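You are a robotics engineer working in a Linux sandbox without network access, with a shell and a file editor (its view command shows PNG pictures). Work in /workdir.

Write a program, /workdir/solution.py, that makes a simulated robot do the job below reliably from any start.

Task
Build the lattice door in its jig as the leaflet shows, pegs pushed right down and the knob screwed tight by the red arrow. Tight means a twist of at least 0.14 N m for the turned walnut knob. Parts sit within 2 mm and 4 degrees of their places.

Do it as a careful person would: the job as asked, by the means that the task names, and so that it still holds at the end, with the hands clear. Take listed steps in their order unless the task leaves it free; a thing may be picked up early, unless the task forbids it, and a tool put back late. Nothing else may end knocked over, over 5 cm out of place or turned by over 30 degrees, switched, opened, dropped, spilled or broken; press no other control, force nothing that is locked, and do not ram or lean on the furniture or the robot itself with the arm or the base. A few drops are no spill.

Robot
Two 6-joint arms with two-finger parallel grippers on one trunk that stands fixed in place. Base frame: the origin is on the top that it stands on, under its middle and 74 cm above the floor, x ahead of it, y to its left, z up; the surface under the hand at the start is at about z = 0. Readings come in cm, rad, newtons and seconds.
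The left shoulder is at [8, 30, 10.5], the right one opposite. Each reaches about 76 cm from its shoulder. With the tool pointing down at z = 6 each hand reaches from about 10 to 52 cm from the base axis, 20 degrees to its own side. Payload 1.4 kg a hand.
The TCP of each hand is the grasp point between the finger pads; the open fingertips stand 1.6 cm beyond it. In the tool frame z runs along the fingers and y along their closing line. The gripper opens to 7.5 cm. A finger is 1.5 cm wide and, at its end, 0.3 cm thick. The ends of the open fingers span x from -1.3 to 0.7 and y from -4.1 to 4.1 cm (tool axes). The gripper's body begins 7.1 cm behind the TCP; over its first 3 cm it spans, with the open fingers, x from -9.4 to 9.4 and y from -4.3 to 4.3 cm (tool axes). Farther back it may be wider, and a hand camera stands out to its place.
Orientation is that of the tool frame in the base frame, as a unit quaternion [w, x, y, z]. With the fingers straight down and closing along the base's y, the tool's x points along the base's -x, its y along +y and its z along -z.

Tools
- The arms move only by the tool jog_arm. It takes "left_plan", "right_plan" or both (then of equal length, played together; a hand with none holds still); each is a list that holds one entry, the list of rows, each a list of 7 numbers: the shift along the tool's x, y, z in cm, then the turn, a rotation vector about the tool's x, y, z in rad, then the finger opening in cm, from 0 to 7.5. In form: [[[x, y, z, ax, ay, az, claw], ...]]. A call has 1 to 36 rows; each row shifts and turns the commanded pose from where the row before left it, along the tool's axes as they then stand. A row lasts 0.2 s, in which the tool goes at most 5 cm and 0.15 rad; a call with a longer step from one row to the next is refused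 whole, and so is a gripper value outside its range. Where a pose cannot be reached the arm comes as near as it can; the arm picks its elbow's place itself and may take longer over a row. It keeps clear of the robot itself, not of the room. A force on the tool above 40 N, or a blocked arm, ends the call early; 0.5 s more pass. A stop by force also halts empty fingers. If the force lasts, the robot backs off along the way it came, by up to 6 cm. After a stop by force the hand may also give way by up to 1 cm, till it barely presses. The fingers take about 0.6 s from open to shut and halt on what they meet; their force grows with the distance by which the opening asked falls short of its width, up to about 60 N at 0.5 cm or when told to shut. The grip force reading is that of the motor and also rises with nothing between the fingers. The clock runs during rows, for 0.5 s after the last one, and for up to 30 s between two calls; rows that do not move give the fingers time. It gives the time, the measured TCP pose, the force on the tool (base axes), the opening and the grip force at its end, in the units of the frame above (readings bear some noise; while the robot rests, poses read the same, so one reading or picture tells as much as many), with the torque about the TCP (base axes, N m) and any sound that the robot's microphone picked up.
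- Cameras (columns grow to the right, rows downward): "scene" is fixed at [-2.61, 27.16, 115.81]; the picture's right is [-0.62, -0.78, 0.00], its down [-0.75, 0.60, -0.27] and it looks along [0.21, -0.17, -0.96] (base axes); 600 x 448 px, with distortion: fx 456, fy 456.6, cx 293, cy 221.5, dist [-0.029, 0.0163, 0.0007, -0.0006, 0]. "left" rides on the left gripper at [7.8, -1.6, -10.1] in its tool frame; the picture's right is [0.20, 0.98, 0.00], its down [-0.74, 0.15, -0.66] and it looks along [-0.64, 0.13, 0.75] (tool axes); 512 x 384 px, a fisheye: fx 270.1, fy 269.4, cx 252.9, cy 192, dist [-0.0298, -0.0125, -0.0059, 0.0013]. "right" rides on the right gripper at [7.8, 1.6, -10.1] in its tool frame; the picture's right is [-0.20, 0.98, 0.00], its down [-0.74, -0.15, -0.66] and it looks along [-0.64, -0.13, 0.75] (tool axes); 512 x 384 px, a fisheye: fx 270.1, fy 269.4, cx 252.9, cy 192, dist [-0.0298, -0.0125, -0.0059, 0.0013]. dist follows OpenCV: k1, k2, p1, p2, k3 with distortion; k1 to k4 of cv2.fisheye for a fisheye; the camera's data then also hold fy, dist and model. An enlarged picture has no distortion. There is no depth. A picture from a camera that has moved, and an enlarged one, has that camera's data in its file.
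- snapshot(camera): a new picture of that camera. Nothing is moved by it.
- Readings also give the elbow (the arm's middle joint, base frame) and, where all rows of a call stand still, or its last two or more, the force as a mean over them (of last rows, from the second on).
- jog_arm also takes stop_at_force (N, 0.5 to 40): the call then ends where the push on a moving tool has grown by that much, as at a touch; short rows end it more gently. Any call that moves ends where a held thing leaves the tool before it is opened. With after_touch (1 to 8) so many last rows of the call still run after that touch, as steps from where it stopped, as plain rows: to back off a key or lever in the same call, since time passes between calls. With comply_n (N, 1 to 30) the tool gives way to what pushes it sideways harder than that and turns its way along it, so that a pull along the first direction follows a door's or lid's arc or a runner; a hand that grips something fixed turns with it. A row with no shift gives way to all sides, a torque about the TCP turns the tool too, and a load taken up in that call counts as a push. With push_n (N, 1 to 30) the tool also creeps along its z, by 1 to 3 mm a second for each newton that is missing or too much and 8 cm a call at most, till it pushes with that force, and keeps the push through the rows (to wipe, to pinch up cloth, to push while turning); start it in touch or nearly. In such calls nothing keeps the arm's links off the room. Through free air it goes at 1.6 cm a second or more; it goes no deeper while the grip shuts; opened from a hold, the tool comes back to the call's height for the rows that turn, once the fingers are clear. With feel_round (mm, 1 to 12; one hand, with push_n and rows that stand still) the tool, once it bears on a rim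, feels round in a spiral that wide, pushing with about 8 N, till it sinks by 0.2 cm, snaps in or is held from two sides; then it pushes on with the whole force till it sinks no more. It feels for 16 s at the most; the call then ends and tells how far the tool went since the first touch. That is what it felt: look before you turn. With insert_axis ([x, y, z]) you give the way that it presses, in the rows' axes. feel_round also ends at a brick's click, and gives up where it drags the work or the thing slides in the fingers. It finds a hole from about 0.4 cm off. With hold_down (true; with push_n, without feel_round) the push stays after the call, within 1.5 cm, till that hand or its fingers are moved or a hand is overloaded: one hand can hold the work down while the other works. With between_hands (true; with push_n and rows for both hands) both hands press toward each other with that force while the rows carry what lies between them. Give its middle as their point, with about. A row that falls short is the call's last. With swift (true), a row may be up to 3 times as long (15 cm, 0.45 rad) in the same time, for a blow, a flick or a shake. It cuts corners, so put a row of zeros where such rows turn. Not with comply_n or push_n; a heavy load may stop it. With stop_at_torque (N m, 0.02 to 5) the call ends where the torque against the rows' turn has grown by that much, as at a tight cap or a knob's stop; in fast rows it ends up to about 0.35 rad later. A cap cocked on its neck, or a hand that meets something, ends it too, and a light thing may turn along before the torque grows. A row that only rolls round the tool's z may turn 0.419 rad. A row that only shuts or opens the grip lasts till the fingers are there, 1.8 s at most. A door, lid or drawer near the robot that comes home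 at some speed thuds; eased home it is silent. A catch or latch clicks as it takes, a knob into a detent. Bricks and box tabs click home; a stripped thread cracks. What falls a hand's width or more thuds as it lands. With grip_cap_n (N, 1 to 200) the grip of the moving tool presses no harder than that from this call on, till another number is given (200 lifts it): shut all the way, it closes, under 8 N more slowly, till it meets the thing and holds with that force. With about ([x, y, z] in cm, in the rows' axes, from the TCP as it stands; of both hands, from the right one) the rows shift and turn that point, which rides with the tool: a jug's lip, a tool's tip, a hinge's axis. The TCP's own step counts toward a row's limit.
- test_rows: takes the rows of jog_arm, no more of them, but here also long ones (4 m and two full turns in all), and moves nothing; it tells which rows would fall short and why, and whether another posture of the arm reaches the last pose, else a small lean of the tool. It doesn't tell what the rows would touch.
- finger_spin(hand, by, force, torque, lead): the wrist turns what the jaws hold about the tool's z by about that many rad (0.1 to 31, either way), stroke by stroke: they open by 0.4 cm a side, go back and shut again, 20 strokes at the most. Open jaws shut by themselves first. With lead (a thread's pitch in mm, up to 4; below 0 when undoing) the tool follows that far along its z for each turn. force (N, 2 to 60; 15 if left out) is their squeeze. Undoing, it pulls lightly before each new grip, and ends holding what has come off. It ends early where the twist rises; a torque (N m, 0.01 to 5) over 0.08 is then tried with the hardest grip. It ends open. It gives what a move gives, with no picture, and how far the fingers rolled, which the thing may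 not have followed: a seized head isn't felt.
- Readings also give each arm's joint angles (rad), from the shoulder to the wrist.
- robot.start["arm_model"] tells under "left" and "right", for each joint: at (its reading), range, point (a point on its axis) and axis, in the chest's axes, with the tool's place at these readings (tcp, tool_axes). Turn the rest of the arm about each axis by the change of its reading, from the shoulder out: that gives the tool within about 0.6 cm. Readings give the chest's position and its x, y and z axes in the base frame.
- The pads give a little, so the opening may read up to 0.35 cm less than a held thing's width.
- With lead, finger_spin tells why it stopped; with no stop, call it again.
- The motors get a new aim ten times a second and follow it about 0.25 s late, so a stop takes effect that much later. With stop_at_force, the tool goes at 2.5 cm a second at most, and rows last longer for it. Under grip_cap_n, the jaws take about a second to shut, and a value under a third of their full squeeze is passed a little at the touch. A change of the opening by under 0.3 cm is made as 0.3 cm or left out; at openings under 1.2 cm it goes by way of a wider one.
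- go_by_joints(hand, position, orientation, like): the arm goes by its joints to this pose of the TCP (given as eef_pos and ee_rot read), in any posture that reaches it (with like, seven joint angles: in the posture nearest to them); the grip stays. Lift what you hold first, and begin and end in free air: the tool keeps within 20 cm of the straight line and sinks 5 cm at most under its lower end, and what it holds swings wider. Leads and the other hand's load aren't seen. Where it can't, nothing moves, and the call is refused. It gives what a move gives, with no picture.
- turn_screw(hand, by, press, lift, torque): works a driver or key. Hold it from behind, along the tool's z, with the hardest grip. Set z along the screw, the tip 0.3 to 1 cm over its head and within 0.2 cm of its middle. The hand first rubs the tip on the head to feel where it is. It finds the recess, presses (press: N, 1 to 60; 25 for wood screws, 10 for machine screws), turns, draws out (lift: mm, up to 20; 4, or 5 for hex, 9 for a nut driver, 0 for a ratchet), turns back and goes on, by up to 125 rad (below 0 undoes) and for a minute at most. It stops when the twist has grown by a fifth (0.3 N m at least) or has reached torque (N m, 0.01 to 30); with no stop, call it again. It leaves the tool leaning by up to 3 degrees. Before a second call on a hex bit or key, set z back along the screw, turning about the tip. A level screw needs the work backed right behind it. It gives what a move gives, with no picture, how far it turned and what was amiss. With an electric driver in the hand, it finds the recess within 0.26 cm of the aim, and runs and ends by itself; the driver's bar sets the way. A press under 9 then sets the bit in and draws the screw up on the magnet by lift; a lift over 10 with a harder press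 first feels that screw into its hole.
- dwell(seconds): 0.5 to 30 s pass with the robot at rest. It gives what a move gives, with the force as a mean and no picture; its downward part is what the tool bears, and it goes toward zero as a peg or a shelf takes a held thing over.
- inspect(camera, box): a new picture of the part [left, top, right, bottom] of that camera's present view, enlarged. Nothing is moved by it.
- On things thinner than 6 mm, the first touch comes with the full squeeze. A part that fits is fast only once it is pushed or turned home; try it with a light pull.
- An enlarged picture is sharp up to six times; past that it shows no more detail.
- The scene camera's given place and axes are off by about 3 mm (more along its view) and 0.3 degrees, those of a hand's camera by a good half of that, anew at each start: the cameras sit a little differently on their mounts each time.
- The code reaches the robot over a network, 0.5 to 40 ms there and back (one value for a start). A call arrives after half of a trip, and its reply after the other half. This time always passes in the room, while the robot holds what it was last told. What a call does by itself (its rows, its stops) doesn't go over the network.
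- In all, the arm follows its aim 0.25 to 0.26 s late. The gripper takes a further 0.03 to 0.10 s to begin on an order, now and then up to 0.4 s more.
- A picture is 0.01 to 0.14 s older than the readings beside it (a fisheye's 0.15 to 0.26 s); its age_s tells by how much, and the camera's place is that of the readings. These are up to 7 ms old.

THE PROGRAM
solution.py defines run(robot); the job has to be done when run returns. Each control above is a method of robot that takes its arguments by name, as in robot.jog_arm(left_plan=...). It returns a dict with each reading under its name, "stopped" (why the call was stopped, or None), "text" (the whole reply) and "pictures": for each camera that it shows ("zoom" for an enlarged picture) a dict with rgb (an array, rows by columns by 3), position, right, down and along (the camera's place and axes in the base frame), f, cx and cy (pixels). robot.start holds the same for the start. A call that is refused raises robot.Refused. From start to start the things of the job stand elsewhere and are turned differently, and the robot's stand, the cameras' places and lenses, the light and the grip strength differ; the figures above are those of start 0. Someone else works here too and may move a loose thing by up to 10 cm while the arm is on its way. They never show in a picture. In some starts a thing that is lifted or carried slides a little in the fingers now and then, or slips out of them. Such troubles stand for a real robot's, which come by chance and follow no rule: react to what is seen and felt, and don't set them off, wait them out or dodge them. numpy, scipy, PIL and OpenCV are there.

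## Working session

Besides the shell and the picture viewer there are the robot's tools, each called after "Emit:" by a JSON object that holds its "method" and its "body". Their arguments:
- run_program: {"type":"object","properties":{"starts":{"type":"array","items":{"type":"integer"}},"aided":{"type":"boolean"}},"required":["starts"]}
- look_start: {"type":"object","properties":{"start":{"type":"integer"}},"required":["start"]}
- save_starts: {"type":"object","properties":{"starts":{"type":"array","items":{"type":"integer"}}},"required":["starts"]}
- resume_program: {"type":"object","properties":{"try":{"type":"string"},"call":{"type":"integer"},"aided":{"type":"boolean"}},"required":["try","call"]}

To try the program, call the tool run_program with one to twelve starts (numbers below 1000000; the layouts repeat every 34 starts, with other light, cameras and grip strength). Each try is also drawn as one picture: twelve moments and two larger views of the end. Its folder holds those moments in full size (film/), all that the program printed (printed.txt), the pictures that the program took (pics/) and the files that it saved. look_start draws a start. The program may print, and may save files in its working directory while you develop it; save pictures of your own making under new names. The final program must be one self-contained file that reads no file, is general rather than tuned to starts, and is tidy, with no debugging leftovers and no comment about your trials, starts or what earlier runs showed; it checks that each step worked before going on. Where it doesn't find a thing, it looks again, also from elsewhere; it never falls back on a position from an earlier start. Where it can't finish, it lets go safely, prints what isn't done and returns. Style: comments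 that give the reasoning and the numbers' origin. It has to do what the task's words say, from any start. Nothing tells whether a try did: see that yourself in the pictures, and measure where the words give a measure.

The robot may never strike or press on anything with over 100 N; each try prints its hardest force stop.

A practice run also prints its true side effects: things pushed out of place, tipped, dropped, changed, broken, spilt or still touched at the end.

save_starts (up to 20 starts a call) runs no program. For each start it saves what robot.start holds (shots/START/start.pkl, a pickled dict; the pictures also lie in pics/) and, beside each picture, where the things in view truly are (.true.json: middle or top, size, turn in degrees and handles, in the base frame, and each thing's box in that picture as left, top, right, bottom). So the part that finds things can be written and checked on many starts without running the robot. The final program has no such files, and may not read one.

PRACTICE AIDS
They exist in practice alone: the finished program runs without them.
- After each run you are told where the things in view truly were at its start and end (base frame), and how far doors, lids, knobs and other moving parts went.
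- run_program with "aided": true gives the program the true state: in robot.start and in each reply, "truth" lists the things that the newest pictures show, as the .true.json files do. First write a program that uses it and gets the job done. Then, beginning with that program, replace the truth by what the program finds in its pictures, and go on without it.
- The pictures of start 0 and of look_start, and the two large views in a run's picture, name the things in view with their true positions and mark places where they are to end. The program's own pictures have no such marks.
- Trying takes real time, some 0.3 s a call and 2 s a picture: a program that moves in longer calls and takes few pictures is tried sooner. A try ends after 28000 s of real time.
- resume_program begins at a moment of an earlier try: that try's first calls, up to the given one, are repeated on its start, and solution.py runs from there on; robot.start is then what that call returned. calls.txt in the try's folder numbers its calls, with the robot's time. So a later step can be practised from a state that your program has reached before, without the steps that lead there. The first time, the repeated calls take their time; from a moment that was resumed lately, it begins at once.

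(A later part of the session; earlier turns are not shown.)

Emit:
{"method": "run_program", "body": {"starts": [14,15,22,30,1,4,6,7,10,11,12,16], "aided": true}}

```text
start 14: the program ran to its end; ended at 2036 s after 3376 calls; force stops 0; side effects: none; picture: runs/038_start14/film.png
truly, at the start (base frame, cm): studded cherry stile middle [33.8, 37.0, 1.2], turned 3.0 degrees; cherry door rail middle [32.5, 48.3, 0.8], turned -180.0 degrees; plain cherry stile middle [37.5, 43.4, 0.8], turned -3.0 degrees; cherry door rail middle [34.3, 61.3, 0.8], turned 148.0 degrees; long lattice bar middle [41.1, -0.2, 0.6], turned 172.0 degrees; long lattice bar middle [21.4, -19.5, 0.3], turned -90.0 degrees; short lattice bar middle [33.5, -8.5, 1.5], turned 0.0 degrees; short lattice bar middle [33.5, -11.5, 1.5], turned 0.0 degrees; short lattice bar middle [57.6, -18.2, 0.6], turned -70.0 degrees; pointed walnut brace middle [8.0, -8.5, 0.6], turned 10.0 degrees; walnut peg middle [41.9, -33.2, 1.4], turned 33.0 degrees; walnut peg middle [31.6, -31.2, 1.4], turned -78.0 degrees; pointed walnut brace middle [37.8, -15.7, 1.5], turned -37.0 degrees; walnut peg middle [48.3, -25.7, 1.4], turned -168.0 degrees; pointed walnut brace middle [43.5, -11.6, 1.5], turned 85.0 degrees; walnut peg middle [48.6, -29.1, 1.4], turned -16.0 degrees
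truly, at the end (base frame, cm): studded cherry stile middle [25.5, 17.0, 2.4], turned -90.0 degrees; cherry door rail middle [34.1, 28.1, 2.0], turned 180.0 degrees; plain cherry stile middle [42.6, 16.9, 2.0], turned 90.0 degrees; cherry door rail middle [34.0, 5.9, 2.0], turned 0.0 degrees; long lattice bar middle [31.6, 17.0, 2.2], turned -90.0 degrees; long lattice bar middle [36.6, 17.0, 2.2], turned 90.0 degrees; short lattice bar middle [34.1, 17.0, 2.2], turned 0.0 degrees; short lattice bar middle [34.0, 12.0, 2.2], turned 0.0 degrees; short lattice bar middle [34.0, 22.0, 2.2], turned 180.0 degrees; pointed walnut brace middle [29.1, 9.5, 2.2], turned -45.0 degrees; walnut peg middle [25.5, 28.1, 2.6], turned -169.0 degrees; pointed walnut brace middle [39.0, 24.5, 2.2], turned 135.0 degrees; walnut peg middle [25.4, 6.0, 2.6], turned 55.0 degrees; pointed walnut brace middle [29.1, 24.5, 2.2], turned -135.0 degrees; walnut peg middle [42.6, 28.0, 2.6], turned -124.0 degrees; pointed walnut brace middle [39.1, 9.5, 2.2], turned -135.0 degrees
The door is built.

start 15: the program crashed; ended at 2523 s after 4241 calls; force stops 0; side effects: door knob is still touched; picture: runs/038_start15/film.png
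truly, at the start (base frame, cm): studded cherry stile middle [28.3, 41.7, 1.2], turned -1.0 degrees; cherry door rail middle [38.0, 52.8, 0.8], turned -179.0 degrees; plain cherry stile middle [23.8, 47.0, 0.8], turned -4.0 degrees; cherry door rail middle [41.5, 66.2, 0.8], turned -159.0 degrees; long lattice bar middle [53.1, -4.3, 0.6], turned 75.0 degrees; long lattice bar middle [33.5, -0.5, 1.5], turned 0.0 degrees; short lattice bar middle [33.0, -14.5, 1.5], turned -114.0 degrees; short lattice bar middle [37.7, 5.0, 1.2], turned 11.0 degrees; short lattice bar middle [48.1, -29.0, 1.1], turned -63.0 degrees; pointed walnut brace middle [11.7, 14.5, 0.6], turned 149.0 degrees; walnut peg middle [14.2, -28.4, 1.4], turned -65.0 degrees; pointed walnut brace middle [16.7, -17.5, 0.6], turned -162.0 degrees; walnut peg middle [40.1, -25.0, 1.4], turned 69.0 degrees; pointed walnut brace middle [45.6, -10.6, 0.8], turned -49.0 degrees; walnut peg middle [39.1, -21.5, 2.3], turned -90.0 degrees; pointed walnut brace middle [36.9, -32.8, 0.6], turned 124.0 degrees
truly, at the end (base frame, cm): studded cherry stile middle [25.4, 21.9, 2.4], turned -90.0 degrees; cherry door rail middle [34.0, 10.9, 2.0], turned 0.0 degrees; plain cherry stile middle [42.6, 21.9, 2.0], turned 90.0 degrees; cherry door rail middle [34.0, 33.0, 2.0], turned -180.0 degrees; long lattice bar middle [36.5, 21.9, 2.2], turned 90.0 degrees; long lattice bar middle [31.5, 21.9, 2.2], turned -90.0 degrees; short lattice bar middle [34.1, 16.9, 2.2], turned 0.0 degrees; short lattice bar middle [34.1, 26.9, 2.2], turned 0.0 degrees; short lattice bar middle [34.1, 21.9, 2.2], turned 180.0 degrees; pointed walnut brace middle [29.0, 14.5, 2.2], turned 136.0 degrees; walnut peg middle [42.6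, 33.0, 2.6], turned -34.0 degrees; pointed walnut brace middle [29.0, 29.5, 2.2], turned -136.0 degrees; walnut peg middle [42.6, 10.9, 2.6], turned 169.0 degrees; pointed walnut brace middle [39.1, 29.4, 2.2], turned -45.0 degrees; walnut peg middle [25.5, 10.9, 2.6], turned 56.0 degrees; pointed walnut brace middle [39.1, 14.5, 2.2], turned 44.0 degrees
watchdog

start 22: the program crashed; ended at 2455 s after 4408 calls; force stops 0; side effects: none; picture: runs/038_start22/film.png
truly, at the start (base frame, cm): studded cherry stile middle [30.6, 42.6, 1.2], turned 3.0 degrees; cherry door rail middle [17.9, 67.7, 0.8], turned -20.0 degrees; plain cherry stile middle [22.8, 49.2, 0.8], turned -2.0 degrees; cherry door rail middle [44.6, 60.0, 0.8], turned -14.0 degrees; long lattice bar middle [41.9, 5.3, 0.3], turned 2.0 degrees; long lattice bar middle [33.5, -0.5, 1.5], turned 0.0 degrees; short lattice bar middle [33.5, -3.5, 1.5], turned 0.0 degrees; short lattice bar middle [62.7, -19.1, 0.6], turned -59.0 degrees; short lattice bar middle [52.1, -18.1, 0.6], turned 93.0 degrees; pointed walnut brace middle [29.3, -29.1, 0.6], turned -32.0 degrees; walnut peg middle [20.4, -19.4, 0.4], turned 90.0 degrees; pointed walnut brace middle [40.2, -30.5, 0.6], turned -160.0 degrees; walnut peg middle [44.0, -25.2, 1.4], turned -114.0 degrees; pointed walnut brace middle [57.5, -4.4, 0.6], turned -156.0 degrees; walnut peg middle [38.1, -13.9, 2.3], turned -160.0 degrees; walnut peg middle [41.9, -18.7, 1.3], turned -167.0 degrees
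truly, at the end (base frame, cm): studded cherry stile middle [25.4, 22.0, 2.4], turned -90.0 degrees; cherry door rail middle [34.0, 10.9, 2.0], turned 0.0 degrees; plain cherry stile middle [42.6, 21.9, 2.0], turned 90.0 degrees; cherry door rail middle [34.1, 33.1, 2.0], turned 180.0 degrees; long lattice bar middle [36.5, 22.0, 2.2], turned -90.0 degrees; long lattice bar middle [31.6, 22.0, 2.2], turned -90.0 degrees; short lattice bar middle [34.0, 22.0, 2.2], turned 0.0 degrees; short lattice bar middle [34.0, 26.9, 2.2], turned 180.0 degrees; short lattice bar middle [34.0, 17.0, 2.2], turned -180.0 degrees; pointed walnut brace middle [29.0, 14.5, 2.2], turned 135.0 degrees; walnut peg middle [42.6, 10.9, 2.6], turned 146.0 degrees; pointed walnut brace middle [29.1, 29.5, 2.2], turned 45.0 degrees; walnut peg middle [25.5, 33.1, 2.6], turned 34.0 degrees; pointed walnut brace middle [39.1, 14.5, 2.2], turned 44.0 degrees; walnut peg middle [25.4, 10.9, 2.6], turned -35.0 degrees; pointed walnut brace middle [39.1, 29.4, 2.2], turned -45.0 degrees
watchdog

start 30: the program ran to its end; ended at 1981 s after 3349 calls; force stops 0; side effects: none; picture: runs/038_start30/film.png
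truly, at the start (base frame, cm): studded cherry stile middle [33.2, 42.2, 1.2], turned -4.0 degrees; cherry door rail middle [49.8, 21.6, 0.8], turned -85.0 degrees; plain cherry stile middle [34.0, 51.9, 0.8], turned -22.0 degrees; cherry door rail middle [21.5, 70.3, 0.8], turned -67.0 degrees; long lattice bar middle [33.5, 2.5, 1.5], turned 0.0 degrees; long lattice bar middle [33.5, -0.5, 1.5], turned 0.0 degrees; short lattice bar middle [56.9, -26.8, 0.6], turned -110.0 degrees; short lattice bar middle [11.7, -10.7, 0.6], turned 59.0 degrees; short lattice bar middle [33.5, -9.5, 1.5], turned 0.0 degrees; pointed walnut brace middle [62.3, -9.0, 0.6], turned -150.0 degrees; walnut peg middle [29.2, -21.4, 1.3], turned -89.0 degrees; pointed walnut brace middle [22.3, -29.4, 0.6], turned 110.0 degrees; walnut peg middle [35.8, -21.5, 2.3], turned -90.0 degrees; pointed walnut brace middle [51.5, -2.3, 0.6], turned 169.0 degrees; walnut peg middle [49.5, -25.3, 1.4], turned -133.0 degrees; pointed walnut brace middle [16.1, -31.5, 0.6], turned -149.0 degrees
truly, at the end (base frame, cm): studded cherry stile middle [25.5, 22.0, 2.4], turned -90.0 degrees; cherry door rail middle [34.0, 11.0, 2.0], turned 0.0 degrees; plain cherry stile middle [42.6, 21.9, 2.0], turned 90.0 degrees; cherry door rail middle [34.1, 33.1, 2.0], turned 180.0 degrees; long lattice bar middle [36.5, 22.0, 2.2], turned -90.0 degrees; long lattice bar middle [31.5, 22.0, 2.2], turned -90.0 degrees; short lattice bar middle [34.0, 27.0, 2.2], turned 180.0 degrees; short lattice bar middle [34.0, 22.0, 2.2], turned 180.0 degrees; short lattice bar middle [34.0, 17.0, 2.2], turned 0.0 degrees; pointed walnut brace middle [39.0, 14.5, 2.2], turned 45.0 degrees; walnut peg middle [42.6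, 33.0, 2.6], turned -34.0 degrees; pointed walnut brace middle [29.0, 14.5, 2.2], turned -45.0 degrees; walnut peg middle [25.4, 11.0, 2.6], turned 56.0 degrees; pointed walnut brace middle [29.0, 29.5, 2.2], turned -135.0 degrees; walnut peg middle [42.6, 10.9, 2.6], turned -79.0 degrees; pointed walnut brace middle [39.0, 29.4, 2.2], turned -45.0 degrees
The door is built.

start 1: the program ran to its end; ended at 1973 s after 3109 calls; force stops 0; side effects: none; picture: runs/038_start1/film.png
truly, at the start (base frame, cm): studded cherry stile middle [33.9, 31.1, 1.2], turned -1.0 degrees; cherry door rail middle [35.8, 44.0, 0.8], turned 176.0 degrees; plain cherry stile middle [34.1, 36.9, 0.8], turned -7.0 degrees; cherry door rail middle [22.6, 57.8, 0.8], turned 65.0 degrees; long lattice bar middle [58.0, -19.5, 0.6], turned -112.0 degrees; long lattice bar middle [14.1, -3.2, 0.6], turned -62.0 degrees; short lattice bar middle [30.2, -39.7, 1.1], turned -82.0 degrees; short lattice bar middle [33.5, -16.5, 1.5], turned 0.0 degrees; short lattice bar middle [44.2, -15.2, 1.5], turned 84.0 degrees; pointed walnut brace middle [29.3, -13.6, 1.5], turned -180.0 degrees; walnut peg middle [33.1, -26.9, 2.3], turned -8.0 degrees; pointed walnut brace middle [28.3, -27.3, 1.5], turned 0.0 degrees; walnut peg middle [35.8, -31.5, 2.3], turned -90.0 degrees; pointed walnut brace middle [35.0, -21.3, 1.5], turned 178.0 degrees; walnut peg middle [50.9, -36.1, 1.4], turned -74.0 degrees; pointed walnut brace middle [18.8, -41.4, 0.6], turned 144.0 degrees
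truly, at the end (base frame, cm): studded cherry stile middle [25.5, 12.0, 2.4], turned -90.0 degrees; cherry door rail middle [34.1, 23.1, 2.0], turned 180.0 degrees; plain cherry stile middle [42.6, 11.9, 2.0], turned 90.0 degrees; cherry door rail middle [34.0, 0.9, 2.0], turned 0.0 degrees; long lattice bar middle [36.5, 11.9, 2.2], turned 90.0 degrees; long lattice bar middle [31.5, 12.0, 2.2], turned -90.0 degrees; short lattice bar middle [34.1, 12.0, 2.2], turned 180.0 degrees; short lattice bar middle [34.0, 7.0, 2.2], turned 0.0 degrees; short lattice bar middle [34.1, 17.0, 2.2], turned 180.0 degrees; pointed walnut brace middle [29.1, 19.5, 2.2], turned 45.0 degrees; walnut peg middle [25.5, 23.1, 2.6], turned 101.0 degrees; pointed walnut brace middle [39.1, 4.5, 2.2], turned -136.0 degrees; walnut peg middle [25.4, 1.0, 2.6], turned -11.0 degrees; pointed walnut brace middle [39.0, 19.4, 2.2], turned -45.0 degrees; walnut peg middle [42.6, 23.0, 2.6], turned 146.0 degrees; pointed walnut brace middle [29.0, 4.5, 2.2], turned -45.0 degrees
The door is built.

start 4: the program ran to its end; ended at 2024 s after 4052 calls; force stops 0; side effects: none; picture: runs/038_start4/film.png
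truly, at the start (base frame, cm): studded cherry stile middle [32.7, 42.1, 1.2], turned 2.0 degrees; cherry door rail middle [32.5, 53.3, 0.8], turned -180.0 degrees; plain cherry stile middle [34.4, 47.3, 0.8], turned -2.0 degrees; cherry door rail middle [27.4, 67.2, 0.8], turned 9.0 degrees; long lattice bar middle [17.4, 4.1, 0.6], turned -90.0 degrees; long lattice bar middle [61.0, -23.2, 0.6], turned 59.0 degrees; short lattice bar middle [47.5, -30.0, 0.6], turned 54.0 degrees; short lattice bar middle [49.6, 19.8, 0.6], turned -87.0 degrees; short lattice bar middle [10.6, -17.2, 0.6], turned 3.0 degrees; pointed walnut brace middle [35.8, -32.2, 0.6], turned 179.0 degrees; walnut peg middle [28.7, -11.9, 2.3], turned -104.0 degrees; pointed walnut brace middle [15.4, -30.4, 0.6], turned -121.0 degrees; walnut peg middle [36.6, -20.6, 2.3], turned -90.0 degrees; pointed walnut brace middle [47.1, -5.8, 1.2], turned -7.0 degrees; walnut peg middle [40.0, -16.1, 2.3], turned -180.0 degrees; pointed walnut brace middle [37.9, -26.4, 0.6], turned 3.0 degrees
truly, at the end (base frame, cm): studded cherry stile middle [25.5, 22.0, 2.4], turned -90.0 degrees; cherry door rail middle [34.1, 33.1, 2.0], turned 180.0 degrees; plain cherry stile middle [42.6, 21.9, 2.0], turned 90.0 degrees; cherry door rail middle [34.0, 10.9, 2.0], turned 0.0 degrees; long lattice bar middle [31.6, 22.0, 2.2], turned -90.0 degrees; long lattice bar middle [36.6, 21.9, 2.2], turned 90.0 degrees; short lattice bar middle [34.0, 17.0, 2.2], turned 180.0 degrees; short lattice bar middle [34.0, 22.0, 2.2], turned 0.0 degrees; short lattice bar middle [34.0, 27.0, 2.2], turned 180.0 degrees; pointed walnut brace middle [29.1, 29.5, 2.2], turned 45.0 degrees; walnut peg middle [25.4,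 11.0, 2.6], turned 33.0 degrees; pointed walnut brace middle [39.0, 29.5, 2.2], turned 135.0 degrees; pointed walnut brace middle [39.1, 14.5, 2.2], turned -135.0 degrees; walnut peg middle [42.6, 10.9, 2.6], turned -146.0 degrees; pointed walnut brace middle [29.1, 14.5, 2.2], turned 135.0 degrees; walnut peg middle [42.6, 33.0, 2.6], turned 11.0 degrees
The door is built.

start 6: the program ran to its end; ended at 2081 s after 2975 calls; force stops 0; side effects: none; picture: runs/038_start6/film.png
truly, at the start (base frame, cm): studded cherry stile middle [39.8, 21.6, 1.2], turned 4.0 degrees; cherry door rail middle [32.5, 33.3, 0.8], turned -180.0 degrees; plain cherry stile middle [32.6, 28.7, 0.8], turned -2.0 degrees; cherry door rail middle [41.8, 47.5, 0.8], turned -149.0 degrees; long lattice bar middle [17.7, -14.0, 0.6], turned -88.0 degrees; long lattice bar middle [33.5, -20.5, 1.5], turned 0.0 degrees; short lattice bar middle [53.9, -37.7, 0.6], turned 58.0 degrees; short lattice bar middle [33.5, -26.5, 1.5], turned 0.0 degrees; short lattice bar middle [33.5, -29.5, 1.5], turned 0.0 degrees; pointed walnut brace middle [45.6, -41.9, 0.2], turned 79.0 degrees; pointed walnut brace middle [28.7, -51.7, 0.6], turned 31.0 degrees; walnut peg middle [35.8, -41.5, 2.3], turned -90.0 degrees; pointed walnut brace middle [49.8, -14.8, 0.6], turned 147.0 degrees; walnut peg middle [32.9, -46.3, 1.4], turned -63.0 degrees; pointed walnut brace middle [21.4, -39.3, 0.2], turned -90.0 degrees; walnut peg middle [37.8, -47.4, 1.4], turned 88.0 degrees
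truly, at the end (base frame, cm): studded cherry stile middle [25.5, 2.0, 2.4], turned -90.0 degrees; cherry door rail middle [34.0, -9.1, 2.0], turned 0.0 degrees; plain cherry stile middle [42.6, 1.9, 2.0], turned 90.0 degrees; cherry door rail middle [34.1, 13.0, 2.0], turned 180.0 degrees; long lattice bar middle [36.5, 1.9, 2.2], turned -90.0 degrees; long lattice bar middle [31.5, 2.0, 2.2], turned 90.0 degrees; short lattice bar middle [34.0, 2.0, 2.2], turned 180.0 degrees; short lattice bar middle [34.0, 7.0, 2.2], turned 0.0 degrees; short lattice bar middle [34.0, -3.0, 2.2], turned 0.0 degrees; pointed walnut brace middle [39.1, -5.5, 2.2], turned 44.0 degrees; walnut peg middle [25.4, -9.0, 2.6], turned -79.0 degrees; pointed walnut brace middle [29.1, -5.5, 2.2], turned 135.0 degrees; walnut peg middle [42.6, 13.0, 2.6], turned 79.0 degrees; pointed walnut brace middle [29.1, 9.5, 2.2], turned -135.0 degrees; walnut peg middle [25.5, 13.1, 2.6], turned 56.0 degrees; pointed walnut brace middle [39.0, 9.5, 2.2], turned -45.0 degrees
The door is built.

start 7: the program ran to its end; ended at 2332 s after 3764 calls; force stops 0; side effects: none; picture: runs/038_start7/film.png
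truly, at the start (base frame, cm): studded cherry stile middle [33.9, 31.0, 1.2], turned 0.0 degrees; cherry door rail middle [33.7, 43.2, 0.8], turned -176.0 degrees; plain cherry stile middle [33.4, 38.2, 0.8], turned 0.0 degrees; cherry door rail middle [22.4, 55.3, 0.8], turned 45.0 degrees; long lattice bar middle [35.4, -6.6, 1.5], turned 0.0 degrees; long lattice bar middle [35.4, -9.6, 1.5], turned 0.0 degrees; short lattice bar middle [10.5, -10.5, 0.6], turned -111.0 degrees; short lattice bar middle [47.2, -15.9, 1.4], turned 176.0 degrees; short lattice bar middle [51.3, -18.6, 1.2], turned -1.0 degrees; pointed walnut brace middle [30.2, -42.6, 0.6], turned -72.0 degrees; walnut peg middle [34.5, -30.6, 2.3], turned -90.0 degrees; pointed walnut brace middle [14.2, 2.6, 0.6], turned 164.0 degrees; walnut peg middle [37.8, -30.6, 2.3], turned -90.0 degrees; pointed walnut brace middle [22.1, -32.9, 1.1], turned 25.0 degrees; walnut peg middle [41.1, -30.6, 2.3], turned -90.0 degrees; pointed walnut brace middle [19.1, -39.0, 0.6], turned 119.0 degrees
truly, at the end (base frame, cm): studded cherry stile middle [25.5, 12.1, 2.4], turned -90.0 degrees; cherry door rail middle [34.1, 23.1, 2.0], turned 180.0 degrees; plain cherry stile middle [42.6, 11.9, 2.0], turned 90.0 degrees; cherry door rail middle [34.0, 0.9, 2.0], turned 0.0 degrees; long lattice bar middle [36.5, 12.0, 2.2], turned -90.0 degrees; long lattice bar middle [31.5, 12.0, 2.2], turned -90.0 degrees; short lattice bar middle [34.1, 12.0, 2.2], turned 0.0 degrees; short lattice bar middle [34.0, 7.0, 2.2], turned 180.0 degrees; short lattice bar middle [34.0, 17.0, 2.2], turned 180.0 degrees; pointed walnut brace middle [29.0, 19.5, 2.2], turned -135.0 degrees; walnut peg middle [25.4,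 1.0, 2.6], turned -34.0 degrees; pointed walnut brace middle [29.0, 4.5, 2.2], turned 135.0 degrees; walnut peg middle [25.5, 23.1, 2.6], turned 56.0 degrees; pointed walnut brace middle [39.0, 19.5, 2.2], turned 134.0 degrees; walnut peg middle [42.6, 0.9, 2.6], turned 56.0 degrees; pointed walnut brace middle [39.0, 4.5, 2.2], turned 45.0 degrees
The door is built.

start 10: the program ran to its end; ended at 2077 s after 3469 calls; force stops 0; side effects: none; picture: runs/038_start10/film.png
truly, at the start (base frame, cm): studded cherry stile middle [32.4, 31.4, 1.2], turned 4.0 degrees; cherry door rail middle [33.3, 44.5, 0.8], turned 172.0 degrees; plain cherry stile middle [26.6, 38.3, 0.8], turned 3.0 degrees; cherry door rail middle [42.4, 57.9, 0.8], turned -31.0 degrees; long lattice bar middle [22.3, -41.2, 0.6], turned 142.0 degrees; long lattice bar middle [13.4, 7.8, 0.6], turned -80.0 degrees; short lattice bar middle [53.4, -25.9, 0.6], turned 70.0 degrees; short lattice bar middle [33.5, -16.5, 1.5], turned 0.0 degrees; short lattice bar middle [48.1, -31.6, 0.6], turned -93.0 degrees; pointed walnut brace middle [20.4, -31.4, 0.8], turned -6.0 degrees; walnut peg middle [31.6, -22.6, 2.3], turned 93.0 degrees; pointed walnut brace middle [36.3, -4.2, 0.6], turned 17.0 degrees; walnut peg middle [33.7, -37.5, 1.4], turned 40.0 degrees; pointed walnut brace middle [49.7, -6.2, 0.6], turned 17.0 degrees; walnut peg middle [42.2, -29.1, 2.3], turned -133.0 degrees; pointed walnut brace middle [3.3, -8.5, 0.6], turned 8.0 degrees
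truly, at the end (base frame, cm): studded cherry stile middle [25.5, 12.0, 2.4], turned -90.0 degrees; cherry door rail middle [34.1, 23.1, 2.0], turned 180.0 degrees; plain cherry stile middle [42.6, 11.9, 2.0], turned 90.0 degrees; cherry door rail middle [34.0, 0.9, 2.0], turned 0.0 degrees; long lattice bar middle [36.5, 11.9, 2.2], turned -90.0 degrees; long lattice bar middle [31.5, 12.0, 2.2], turned -90.0 degrees; short lattice bar middle [34.1, 17.0, 2.2], turned 0.0 degrees; short lattice bar middle [34.0, 7.0, 2.2], turned 0.0 degrees; short lattice bar middle [34.1, 12.0, 2.2], turned 0.0 degrees; pointed walnut brace middle [39.0, 19.4, 2.2], turned 135.0 degrees; walnut peg middle [42.6, 0.9, 2.6], turned 11.0 degrees; pointed walnut brace middle [39.1, 4.5, 2.2], turned 44.0 degrees; walnut peg middle [25.4, 1.0, 2.6], turned 124.0 degrees; pointed walnut brace middle [29.0, 4.5, 2.2], turned 135.0 degrees; walnut peg middle [25.5, 23.1, 2.6], turned -11.0 degrees; pointed walnut brace middle [29.1, 19.5, 2.2], turned -135.0 degrees
The door is built.

start 11: the program crashed; ended at 2370 s after 3862 calls; force stops 0; side effects: door knob is still touched; picture: runs/038_start11/film.png
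truly, at the start (base frame, cm): studded cherry stile middle [26.1, 41.1, 1.2], turned -173.0 degrees; cherry door rail middle [35.9, 53.2, 0.8], turned 177.0 degrees; plain cherry stile middle [34.9, 48.0, 0.8], turned 3.0 degrees; cherry door rail middle [25.7, 61.0, 0.8], turned -176.0 degrees; long lattice bar middle [62.2, -19.0, 0.6], turned -120.0 degrees; long lattice bar middle [12.7, -3.6, 0.6], turned 106.0 degrees; short lattice bar middle [34.9, 3.7, 1.5], turned 20.0 degrees; short lattice bar middle [33.5, -6.5, 1.5], turned 0.0 degrees; short lattice bar middle [33.5, -9.5, 1.5], turned 0.0 degrees; pointed walnut brace middle [57.2, -0.3, 0.6], turned -165.0 degrees; walnut peg middle [28.2, -26.6, 1.4], turned -171.0 degrees; pointed walnut brace middle [21.5, -26.9, 0.6], turned -16.0 degrees; walnut peg middle [36.3, -32.3, 1.4], turned -48.0 degrees; pointed walnut brace middle [62.7, -5.2, 0.6], turned -29.0 degrees; walnut peg middle [39.1, -21.5, 2.3], turned -90.0 degrees; pointed walnut brace middle [48.9, -3.1, 0.6], turned -121.0 degrees
truly, at the end (base frame, cm): studded cherry stile middle [25.4, 22.1, 2.4], turned -90.0 degrees; cherry door rail middle [34.0, 33.1, 2.0], turned 180.0 degrees; plain cherry stile middle [42.6, 21.9, 2.0], turned 90.0 degrees; cherry door rail middle [34.0, 10.9, 2.0], turned 0.0 degrees; long lattice bar middle [36.5, 22.0, 2.2], turned -90.0 degrees; long lattice bar middle [31.5, 22.0, 2.2], turned 90.0 degrees; short lattice bar middle [34.0, 27.0, 2.2], turned 0.0 degrees; short lattice bar middle [34.0, 22.0, 2.2], turned 0.0 degrees; short lattice bar middle [34.0, 17.0, 2.2], turned 0.0 degrees; pointed walnut brace middle [39.0, 14.5, 2.2], turned 45.0 degrees; walnut peg middle [25.4, 11.0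, 2.6], turned -11.0 degrees; pointed walnut brace middle [29.0, 14.5, 2.2], turned 134.0 degrees; walnut peg middle [25.5, 33.1, 2.6], turned 102.0 degrees; pointed walnut brace middle [39.1, 29.4, 2.2], turned -45.0 degrees; walnut peg middle [42.6, 10.9, 2.6], turned -79.0 degrees; pointed walnut brace middle [29.0, 29.6, 2.2], turned 45.0 degrees
watchdog

start 12: the program ran to its end; ended at 1747 s after 2313 calls; force stops 0; side effects: none; picture: runs/038_start12/film.png
truly, at the start (base frame, cm): studded cherry stile middle [34.5, 1.4, 1.2], turned 6.0 degrees; cherry door rail middle [35.8, 13.5, 0.8], turned -174.0 degrees; plain cherry stile middle [28.7, 8.1, 0.8], turned -1.0 degrees; cherry door rail middle [32.7, 22.7, 0.8], turned 156.0 degrees; long lattice bar middle [33.5, -37.5, 1.5], turned 0.0 degrees; long lattice bar middle [6.0, -52.6, 0.6], turned -139.0 degrees; short lattice bar middle [33.5, -43.5, 1.5], turned 0.0 degrees; short lattice bar middle [55.5, -53.8, 0.6], turned -60.0 degrees; short lattice bar middle [33.5, -49.5, 1.5], turned 0.0 degrees; pointed walnut brace middle [24.1, -34.0, 0.6], turned 171.0 degrees; walnut peg middle [28.2, -69.6, 1.4], turned -59.0 degrees; pointed walnut brace middle [36.8, -34.0, 0.6], turned -5.0 degrees; walnut peg middle [37.5, -65.0, 1.4], turned 2.0 degrees; pointed walnut brace middle [53.8, -65.3, 0.6], turned -131.0 degrees; walnut peg middle [39.1, -61.5, 2.3], turned -90.0 degrees; pointed walnut brace middle [31.3, -46.6, 1.5], turned -178.0 degrees
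truly, at the end (base frame, cm): studded cherry stile middle [25.5, -18.1, 2.4], turned -90.0 degrees; cherry door rail middle [34.0, -29.1, 2.0], turned 0.0 degrees; plain cherry stile middle [42.6, -18.1, 2.0], turned 90.0 degrees; cherry door rail middle [34.1, -7.0, 2.0], turned 180.0 degrees; long lattice bar middle [31.6, -18.0, 2.2], turned 90.0 degrees; long lattice bar middle [36.5, -18.0, 2.2], turned 90.0 degrees; short lattice bar middle [34.1, -18.0, 2.2], turned 0.0 degrees; short lattice bar middle [34.1, -13.1, 2.2], turned 0.0 degrees; short lattice bar middle [34.0, -23.0, 2.2], turned 0.0 degrees; pointed walnut brace middle [29.1, -10.5, 2.2], turned -135.0 degrees; walnut peg middle [42.6, -7.0, 2.6], turned 34.0 degrees; pointed walnut brace middle [39.0, -25.5, 2.2], turned 45.0 degrees; walnut peg middle [42.6, -29.1, 2.6], turned 169.0 degrees; pointed walnut brace middle [39.1, -10.6, 2.2], turned 135.0 degrees; pointed walnut brace middle [29.0, -25.6, 2.2], turned 135.0 degrees; walnut peg middle [25.4, -29.1, 2.6], turned -34.0 degrees
The door is built.

start 16: the program ran to its end; ended at 1947 s after 2685 calls; force stops 0; side effects: none; picture: runs/038_start16/film.png
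truly, at the start (base frame, cm): studded cherry stile middle [35.3, 0.9, 1.2], turned 173.0 degrees; cherry door rail middle [27.4, 12.6, 0.8], turned 174.0 degrees; plain cherry stile middle [35.1, 7.1, 0.8], turned -1.0 degrees; cherry door rail middle [45.1, 25.3, 0.8], turned -34.0 degrees; long lattice bar middle [48.3, -18.0, 0.3], turned -88.0 degrees; long lattice bar middle [33.5, -40.5, 1.5], turned 0.0 degrees; short lattice bar middle [64.5, -56.6, 0.6], turned -170.0 degrees; short lattice bar middle [17.0, -62.2, 1.1], turned -7.0 degrees; short lattice bar middle [33.5, -49.5, 1.5], turned 0.0 degrees; pointed walnut brace middle [14.0, -13.5, 0.6], turned -4.0 degrees; walnut peg middle [21.9, -66.9, 1.4], turned -112.0 degrees; walnut peg middle [35.8, -61.5, 2.3], turned -90.0 degrees; pointed walnut brace middle [49.5, -36.4, 0.6], turned -55.0 degrees; walnut peg middle [39.1, -61.5, 2.3], turned -90.0 degrees; pointed walnut brace middle [23.4, -71.6, 0.6], turned -47.0 degrees; walnut peg middle [42.4, -61.5, 2.3], turned -90.0 degrees
truly, at the end (base frame, cm): studded cherry stile middle [25.5, -18.1, 2.4], turned -90.0 degrees; cherry door rail middle [34.0, -29.1, 2.0], turned 0.0 degrees; plain cherry stile middle [42.6, -18.1, 2.0], turned 90.0 degrees; cherry door rail middle [34.1, -7.0, 2.0], turned 180.0 degrees; long lattice bar middle [36.5, -18.1, 2.2], turned 90.0 degrees; long lattice bar middle [31.5, -18.0, 2.2], turned 90.0 degrees; short lattice bar middle [34.1, -13.1, 2.2], turned 180.0 degrees; short lattice bar middle [34.0, -23.1, 2.2], turned 0.0 degrees; short lattice bar middle [34.0, -18.1, 2.2], turned 0.0 degrees; pointed walnut brace middle [29.1, -25.5, 2.2], turned -45.0 degrees; walnut peg middle [42.6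, -29.1, 2.6], turned -34.0 degrees; pointed walnut brace middle [39.0, -10.6, 2.2], turned 135.0 degrees; pointed walnut brace middle [29.1, -10.5, 2.2], turned 45.0 degrees; walnut peg middle [25.4, -29.1, 2.6], turned -146.0 degrees; pointed walnut brace middle [39.0, -25.6, 2.2], turned 46.0 degrees; walnut peg middle [42.6, -7.0, 2.6], turned -34.0 degrees
The door is built.
```

```bash
cd /workdir; for s in 14 15 22 30 1 4 6 7 10 11 12 16; do echo "== $s: $(tail -1 runs/038_start$s/log.txt | cut -c1-60) carries $(grep -c CARRY runs/038_start$s/log.txt) attempts $(grep -c attempt runs/038_start$s/log.txt) first cp $(grep -m1 CHECKPOINT runs/038_start$s/log.txt)"; grep -E "TROUBLE|STOP|SHORT" runs/038_start$s/log.txt | cut -c1-150; done
```

```text
== 14: 2320   refit knob 0.70 119 [0.13  0.405 0.001] [0.043 0.044] carries 28 attempts 17 first cp  451 CHECKPOINT 305 studded stile
== 15: 2691   knob 0.61 71 [-0.012  0.006  0.585] arm [0.007 0.036  carries 32 attempts 17 first cp  459 CHECKPOINT 286 studded stile
1302 TROUBLE the fingers met something beside the short bar
1688 TROUBLE no short bar was to be had
1770 TROUBLE no short bar was to be had
1819 TROUBLE no short bar was to be had
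1879 TROUBLE no short bar was to be had
1892 TROUBLE the fingers met something beside the short bar
1982 TROUBLE no short bar was to be had
2033 TROUBLE no short bar was to be had
2044 TROUBLE the fingers met something beside the short bar
2116 TROUBLE no short bar was to be had
2532 TROUBLE the brace is not to be seen in the fingers
2629 TROUBLE the knob is not where it was
== 22: 2688   free 0.02 2.72 6.5 carries 48 attempts 17 first cp  544 CHECKPOINT 409 studded stile
1018 TROUBLE the peg is not where it was
1048 TROUBLE the peg is not where it was
1069 TROUBLE the peg is not where it was
1090 TROUBLE the peg is not where it was
1109 TROUBLE the peg is not where it was
1130 TROUBLE the peg is not where it was
1152 TROUBLE the fingers met something beside the peg
1290 TROUBLE the peg is not where it was
1443 TROUBLE the fingers met something beside the long bar
1467 TROUBLE the fingers met something beside the long bar
1488 TROUBLE the fingers met something beside the long bar
1512 TROUBLE the fingers met something beside the long bar
1536 TROUBLE the fingers met something beside the long bar
2116 TROUBLE the brace is not where it was
2352 TROUBLE the brace is not where it was
2548   SHORT right [ 1.135 -0.512  2.451  1.113 -0.03   0.855] : row 3 (row 3: the arm would meet the robot's body; short by 0.5 cm and 0.0 rad)
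2549   SHORT right [ 1.136 -0.512  2.451  1.112 -0.03   0.854] : row 1 (row 1: the arm would meet the robot's body; short by 0.5 cm and 0.0 rad)
2549   SHORT right [ 1.136 -0.512  2.451  1.112 -0.03   0.854] : row 1 (row 1: the arm would meet the robot's body; short by 0.5 cm and 0.0 rad)
2549 TROUBLE the fingers met something beside the knob
2582 TROUBLE no knob was to be had
== 30: 2234   SYNC left False [-0.707 -0.44  -0.089 -0.037  0.081   carries 26 attempts 17 first cp  466 CHECKPOINT 294 studded stile
== 1: 2337   refit knob 0.76 108 [0.065 0.433 0.002] [0.042 0.044] carries 26 attempts 17 first cp  521 CHECKPOINT 319 studded stile
== 4: 2372   refit knob 0.70 120 [0.164 0.464 0.004] [0.046 0.038] carries 30 attempts 17 first cp  480 CHECKPOINT 330 studded stile
== 6: 2234   refit knob 0.73 114 [ 0.171  0.085 -0.004] [0.041 0.0 carries 27 attempts 18 first cp  428 CHECKPOINT 265 studded stile
 502 TROUBLE the plain stile is not where it was
1013   STOP right stopped in row 6 (right hand): the held thing left the tool; the commanded pose is now the measured one
1013 TROUBLE the right arm was stopped: stopped in row 6 (right hand): the held thing left the tool; the commanded pose is now the measured one
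1679 TROUBLE the fingers met something beside the brace
1697 TROUBLE the fingers met something beside the brace
== 7: 2528   SYNC left False [-0.668 -0.221  0.016 -0.623 -0.29    carries 31 attempts 17 first cp  542 CHECKPOINT 370 studded stile
1212 TROUBLE no long bar was to be had
1904   SHORT right [-0.227 -0.687  2.537  0.931 -0.174 -0.648] : row 3 (row 3: the arm would meet the robot's body; short by 0.6 cm and 0.017 rad)
1905   SHORT right [-0.227 -0.687  2.537  0.931 -0.174 -0.648] : row 1 (row 1: the arm would meet the robot's body; short by 0.5 cm and 0.0 rad)
1905   SHORT right [-0.227 -0.687  2.537  0.931 -0.174 -0.648] : row 1 (row 1: the arm would meet the robot's body; short by 0.5 cm and 0.0 rad)
1905 TROUBLE the fingers met something beside the brace
2051   SHORT right [ 0.09  -0.272  2.431  0.905  0.152 -0.34 ] : row 3 (row 3: the arm would meet the robot's body; short by 0.4 cm and 0.035 rad)
2051   SHORT right [ 0.09  -0.272  2.431  0.905  0.152 -0.34 ] : row 1 (row 1: the arm would meet the robot's body; short by 0.4 cm and 0.017 rad)
2051 TROUBLE the fingers met something beside the brace
2112   SHORT right [ 0.096 -0.275  2.428  0.911  0.152 -0.329] : row 1 (row 1: the arm would meet the robot's body; short by 0.5 cm and 0.0 rad)
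2112 TROUBLE the fingers met something beside the brace
2141   SHORT right [ 0.095 -0.268  2.431  0.902  0.152 -0.334] : row 1 (row 1: the arm would meet the robot's body; short by 0.4 cm and 0.0 rad)
2141 TROUBLE the fingers met something beside the brace
2166   SHORT right [ 0.089 -0.282  2.432  0.905  0.142 -0.346] : row 3 (row 3: the arm would meet the robot's body; short by 0.3 cm and 0.035 rad)
2167   SHORT right [ 0.089 -0.283  2.432  0.905  0.142 -0.346] : row 1 (row 1: the arm would meet the robot's body; short by 0.4 cm and 0.017 rad)
2167 TROUBLE the fingers met something beside the brace
2190   SHORT right [ 0.091 -0.282  2.429  0.912  0.145 -0.338] : row 3 (row 3: the arm would meet the robot's body; short by 0.3 cm and 0.035 rad)
2191   SHORT right [ 0.091 -0.282  2.429  0.912  0.145 -0.338] : row 1 (row 1: the arm would meet the robot's body; short by 0.5 cm and 0.017 rad)
2191 TROUBLE the fingers met something beside the brace
2227   SHORT right [ 0.096 -0.278  2.424  0.921  0.15  -0.334] : row 3 (row 3: the arm would meet the robot's body; short by 0.3 cm and 0.035 rad)
2227   SHORT right [ 0.096 -0.278  2.424  0.921  0.15  -0.334] : row 1 (row 1: the arm would meet the robot's body; short by 0.5 cm and 0.035 rad)
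2227 TROUBLE the fingers met something beside the brace
== 10: 2433   SYNC left False [-0.787  0.152 -0.012 -0.029 -0.172   carries 27 attempts 17 first cp  514 CHECKPOINT 376 studded stile
== 11: 2686   knob 0.59 80 [-0.009 -0.002  0.112] arm [ 0.005 -0.01 carries 31 attempts 24 first cp  420 CHECKPOINT 282 studded stile
 533 TROUBLE the plain stile is not where it was
1112 TROUBLE the rail does not go in
1469 TROUBLE the peg is not home
1888 TROUBLE the fingers met something beside the short bar
== 12: 1924   SYNC right False [ 0.196  0.013  0.846  0.056  0.339  carries 22 attempts 17 first cp  433 CHECKPOINT 295 studded stile
== 16: 2102   refit knob 0.60 113 [ 0.154 -0.408 -0.009] [0.046 0.0 carries 23 attempts 17 first cp  548 CHECKPOINT 381 studded stile
```

```bash
cd /workdir && awk '$1>=1270 && $1<=2200' runs/038_start15/log.txt | grep -vE "^ *[0-9]+ +(\[|seen|above|refit|align|side|hold|round|bearings)" | cut -c1-230 | head -120
```

```text
1288   review 0.73 664 1 [[-0.1, -0.8, -0.1], [-0.2, -0.8, 0.3]]
1288 CHECKPOINT 1822 short bar
1290 CARRY short bar left cost 1.3 +z [38.308  6.077  1.147] None  spare 2.0  
1295   sight 0.56 460 [ 0.007 -0.906 -0.496 31.294  0.754 -9.017] arm [ 0.023 -0.031 -0.324] ends (np.True_, array([0.24, 0.38]), array([ 18, 103]))
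1299   sight 0.52 454 [ 0.057 -0.095  0.053 22.828  0.125 -0.685] arm [ 0.065 -0.122 -0.117] ends (np.True_, array([0.21, 0.19]), array([19, 94]))
1302   miss [ 0.356 -0.223  2.213] [-0.284  0.437 -0.684  0.017  0.017  0.017]
1302 TROUBLE the fingers met something beside the short bar
1315 id [38.191  7.238  0.6  ] 2 [('short', '-y', 1559, (571, 988, 0.0, 0.0)), ('short', '-y', 1554, (991, 564, 0.0, 0.0)), ('short', '+y', 1355, (495, 863, 0.1, 0.1)), ('short', '+y', 1351, (861, 494, 0.1, 0.0))] []
1327 id [46.939 17.014  0.6  ] 3 [('short', '+z', 227, (30, 301, 0.7, 0.6)), ('short', '+y', 75, (57, 77, 0.4, 1.8))] []
1330 CARRY short bar right cost 1.8 +z [ 48.924 -27.991   0.6  ] [18.677 -0.075  0.6  ]  spare 2.0  
1335   sight 0.85 291 [-0.043 -0.176 -0.132  1.34   0.036  0.636] arm [-0.01  -0.008  0.168] ends (np.True_, array([0.61, 0.74]), array([16, 35]))
1338   sight 0.90 295 [ 0.023  0.006 -0.12   4.87  -1.944  0.236] arm [ 0.004 -0.018  0.028] ends (np.False_, array([0.8 , 0.05]), array([19, 38]))
1338   slid [(0.87, np.float64(-1.41)), (0.87, np.float64(-1.17)), (0.91, np.float64(0.23)), (0.9, np.float64(1.5))]
1340   grasp miss [ 0.065 -0.033 -0.015  0.071 -0.166  0.126] sag [ 0.199 -0.063 -0.051] 0.0
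1340   width 0.42 0.5 51.9
1351   set down [ 0.158  0.081  0.517 -0.128 -0.196 -0.007]
1435 CARRY short bar left cost 0.4 +z [18.596  0.083  0.6  ] None  spare 2.0  
1440   sight 0.81 403 [-0.596 -0.093  0.075  0.247  0.177 -0.404] arm [-0.007  0.034 -0.166] ends (np.True_, array([0.46, 0.84]), array([17, 43]))
1443   sight 0.79 424 [-0.     0.032  0.031 -0.01   0.29  -0.07 ] arm [ 0.025  0.    -0.065] ends (np.True_, array([0.42, 0.94]), array([19, 48]))
1444   grasp miss [ 0.029 -0.012 -0.054 -0.084 -0.006  0.01 ] sag [-0.001 -0.07  -0.071] 0.0
1445   width 0.42 0.5 51.7
1454   watched True
1454   attempt 0 [1 1 1] [0. 0. 0. 0. 0. 0.]
1497   review 0.70 645 1 [[0.3, -0.2, 0.1], [0.2, 0.6, 0.3]]
1499 CARRY short bar right cost 1.8 +z [ 33.8   -13.291   1.5  ] [18.677 -0.075  0.6  ]  spare 2.0  
1506   sight 0.44 430 [-0.072 -0.04  -0.077 -0.257  0.167  0.34 ] arm [ 0.001 -0.005  0.076] ends (np.True_, array([0.24, 0.64]), array([16, 41]))
1509   sight 0.48 349 [ 0.22   0.051 -0.08  -0.098  0.102 -0.184] arm [0.033 0.169 0.081] ends (np.False_, array([0.29, 0.02]), array([19, 49]))
1510   slid [(0.42, np.float64(-0.34)), (0.38, np.float64(1.04))]
1512   grasp miss [ 0.019  0.012 -0.087  0.112  0.147  0.024] sag [ 0.243 -0.092 -0.399] 0.0
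1513   width 0.42 0.5 52.0
1522   set down [ 0.146  0.041  0.25   0.173 -0.18  -0.074]
1548 CARRY short bar left cost 0.3 +z [18.635  0.071  0.6  ] None  spare 2.0  
1554   sight 0.76 405 [-0.447 -0.083  0.063  0.074 -0.008 -0.521] arm [-0.006  0.026 -0.075] ends (np.False_, array([0.41, 0.02]), array([17, 43]))
1555   slid [(0.8, np.float64(-0.19)), (0.8, np.float64(-0.18))]
1558   sight 0.80 418 [-0.024  0.04   0.057  0.008  0.302 -0.089] arm [ 0.031  0.02  -0.114] ends (np.True_, array([0.49, 0.94]), array([20, 48]))
1560   grasp miss [-0.079  0.014 -0.054  0.075  0.132  0.074] sag [-0.098  0.31  -0.265] 0.0
1561   width 0.42 0.5 52.3
1570   watched True
1570   attempt 0 [1 1 1] [0. 0. 0. 0. 0. 0.]
1622   review 0.82 447 1 [[0.2, 0.3, 0.2], [0.2, 0.1, 0.3]]
1662 tray [0.45, 0.22] [ -0.471 -31.513   0.002  -0.088  -0.021   0.093]
1678 id [27.596  4.959  1.06 ] 2 [('short', '-y', 835, (545, 301, 0.1, 0.1)), ('short', '+y', 725, (483, 281, 0.3, 0.1)), ('short', '-z', 348, (344, 128, 0.7, 0.4)), ('short', '+z', 317, (366, 179, 0.9, 0.6))] []
1688 id [21.763 32.378  1.8  ] 3 [] []
1688 TROUBLE no short bar was to be had
1725 tray [0.51, 0.18] [ -0.472 -31.514   0.019   0.056   0.292   0.102]
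1744 id [23.055 -1.105  1.213] 3 [] []
1755 id [38.165  7.292  0.6  ] 2 [('short', '-y', 1535, (977, 559, 0.0, 0.0)), ('short', '-y', 1530, (558, 973, 0.0, 0.0)), ('short', '+y', 1335, (855, 484, 0.1, 0.0)), ('short', '+y', 1330, (482, 852, 0.1, 0.1))] []
1770 id [21.846 22.978  1.447] 3 [] []
1770 TROUBLE no short bar was to be had
1800   SYNC left False [ 0.327 -0.125 -0.624  0.202  0.007 -0.062]
1805 tray [0.47, 0.21] [ -0.474 -31.511  -0.028  -0.006   0.031   0.115]
1819 id [38.264  7.296  0.6  ] 2 [('short', '-y', 1520, (991, 529, 0.0, 0.0)), ('short', '-y', 1508, (528, 980, 0.0, 0.0)), ('short', '+y', 1336, (870, 472, 0.1, 0.1)), ('short', '+y', 1328, (468, 864, 0.1, 0.1))] []
1819 TROUBLE no short bar was to be had
1852 tray [0.45, 0.23] [ -0.477 -31.513  -0.006  -0.092  -0.02    0.114]
1867 id [27.696  4.959  1.065] 2 [('short', '-y', 854, (558, 312, 0.2, 0.1)), ('short', '-y', 847, (304, 558, 0.2, 0.1)), ('short', '+y', 753, (488, 279, 0.2, 0.1)), ('short', '+y', 734, (282, 488, 0.3, 0.3))] []
1879 id [21.787 29.778  1.8  ] 3 [] []
1879 TROUBLE no short bar was to be had
1882 CARRY short bar right cost 14.9 -y [38.2    7.162  0.25 ] [18.677 -0.075  0.6  ] RELAY spare 0.55 resort 
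1888   sight 0.76 211 [ 0.427  0.026  0.234 -0.184 -0.403 -0.404] arm [-0.02  -0.014  0.081] ends (np.True_, array([0.91, 0.  ]), array([304,   0]))
1891   sight 0.62 217 [-0.162 -0.056 -0.013  0.332  0.391  0.549] arm [ 0.087  0.019 -0.167] ends (np.True_, array([0.75, 0.81]), array([389,   5]))
1892   miss [0.003 0.191 1.205] [ 0.085 -0.362 -0.652 -0.013  0.013 -0.003]
1892 TROUBLE the fingers met something beside the short bar
1905 id [38.101  7.225  0.6  ] 2 [('short', '-y', 1552, (565, 987, 0.0, 0.0)), ('short', '-y', 1539, (987, 553, 0.0, 0.0)), ('short', '+y', 1358, (864, 496, 0.1, 0.0)), ('short', '+y', 1343, (500, 846, 0.1, 0.1))] []
1942 tray [0.51, 0.18] [ -0.479 -31.514   0.014   0.057   0.175   0.124]
1962 id [23.045 -0.704  1.152] 3 [] []
1971 id [38.166  7.265  0.6  ] 2 [('short', '-y', 1468, (965, 504, 0.0, 0.0)), ('short', '-y', 1463, (512, 952, 0.0, 0.0)), ('short', '+y', 1295, (848, 451, 0.1, 0.1)), ('short', '+y', 1294, (447, 851, 0.1, 0.1))] []
1982 id [21.836 22.878  1.378] 3 [] []
1982 TROUBLE no short bar was to be had
2016 tray [0.47, 0.21] [ -0.48  -31.514  -0.021   0.022   0.04    0.136]
2033 id [28.249  8.082  0.62 ] 2 [('short', '-y', 645, (529, 127, 0.2, 0.1)), ('short', '-y', 601, (79, 533, 0.2, 0.1)), ('short', '+z', 539, (235, 341, 0.3, 0.3)), ('short', '+y', 507, (465, 54, 0.2, 0.1))] []
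2033 TROUBLE no short bar was to be had
2036 CARRY short bar right cost 14.4 -y [38.18   7.145  0.25 ] [18.677 -0.075  0.6  ] RELAY spare 0.55 resort 
2040   sight 0.76 229 [ 0.535  0.039  0.224 -0.216 -0.422 -0.533] arm [-0.025 -0.014  0.129] ends (np.True_, array([0.86, 0.  ]), array([291,   0]))
2043   sight 0.47 240 [ 0.123  0.008 -0.06   0.016  0.117  0.05 ] arm [-0.09   0.043 -0.008] ends (np.True_, array([0.47, 0.74]), array([361,   5]))
2044   miss [-0.28   0.246  1.558] [ 0.388 -0.393 -0.676 -0.012  0.002 -0.012]
2044 TROUBLE the fingers met something beside the short bar
2059 id [38.081  7.27   0.6  ] 2 [('short', '-y', 1542, (986, 559, 0.1, 0.0)), ('short', '-y', 1526, (558, 971, 0.1, 0.0)), ('short', '+y', 1343, (494, 857, 0.1, 0.1)), ('short', '+y', 1341, (860, 491, 0.1, 0.0))] []
2091 tray [0.45, 0.23] [ -0.48  -31.516  -0.015  -0.063   0.016   0.137]
2107 id [27.696  4.96   1.06 ] 2 [('short', '-y', 841, (554, 305, 0.2, 0.1)), ('short', '-y', 838, (307, 546, 0.2, 0.1)), ('short', '+y', 754, (278, 487, 0.1, 0.1)), ('short', '+y', 749, (483, 277, 0.1, 0.1))] []
2116 id [21.766 31.478  1.742] 3 [] []
2116 TROUBLE no short bar was to be had
2118 CARRY short bar right cost 17.4 -y [38.185  7.162  0.25 ] [18.677 -0.075  0.6  ] RELAY spare 0.55 resort 
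2123   sight 0.73 226 [ 0.429  0.033  0.212 -0.161 -0.357 -0.427] arm [-0.019 -0.013  0.105] ends (np.True_, array([0.73, 0.  ]), array([292,   0]))
2126   sight 0.53 201 [ 0.103  0.001 -0.016 -0.115  0.029 -0.033] arm [-0.074  0.007 -0.023] ends (np.True_, array([0.58, 0.61]), array([362,   3]))
2128   grasp miss [-0.191 -0.012 -0.323 -0.283 -0.462 -0.228] sag [ 0.105 -0.053 -1.118] 0.3
2129   width 1.08 1.2 51.7
2140   sight 0.81 230 [ 0.285  0.483 -0.009  0.332  2.791 -0.62 ] arm [-0.002  0.027 -0.131] ends (np.True_, array([0.95, 0.73]), array([ 3, 49]))
2143   sight 0.68 373 [-0.035 -0.127  0.023  0.071 -0.167  0.189] arm [ 0.021 -0.087  0.03 ] ends (np.True_, array([0.9 , 0.77]), array([20, 48]))
2145   grasp miss [ 0.079  0.077 -0.032 -0.143  0.256 -0.061] sag [ 0.006 -0.362  0.124] 0.0
2146   width 0.42 0.5 52.2
2157   set down [ 0.009 -0.006  0.385 -0.124  0.229 -0.321]
2193 CARRY short bar left cost 1.0 +z [18.683 -0.066  0.6  ] None  spare 2.0  
2196   sight 0.79 424 [ 0.105 -0.082  0.083  0.116  0.248  0.061] arm [-0.005 -0.006 -0.202] ends (np.True_, array([0.62, 0.8 ]), array([18, 58]))
2199   sight 0.79 442 [-0.007  0.026  0.016 -0.009  0.151 -0.078] arm [ 0.02   0.006 -0.028] ends (np.True_, array([0.44, 0.83]), array([19, 67]))
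2200   grasp miss [ 0.07  -0.    -0.038  0.14  -0.055  0.054] sag [-0.06  -0.261 -0.087] 0.0
2200   width 0.42 0.5 51.7
```

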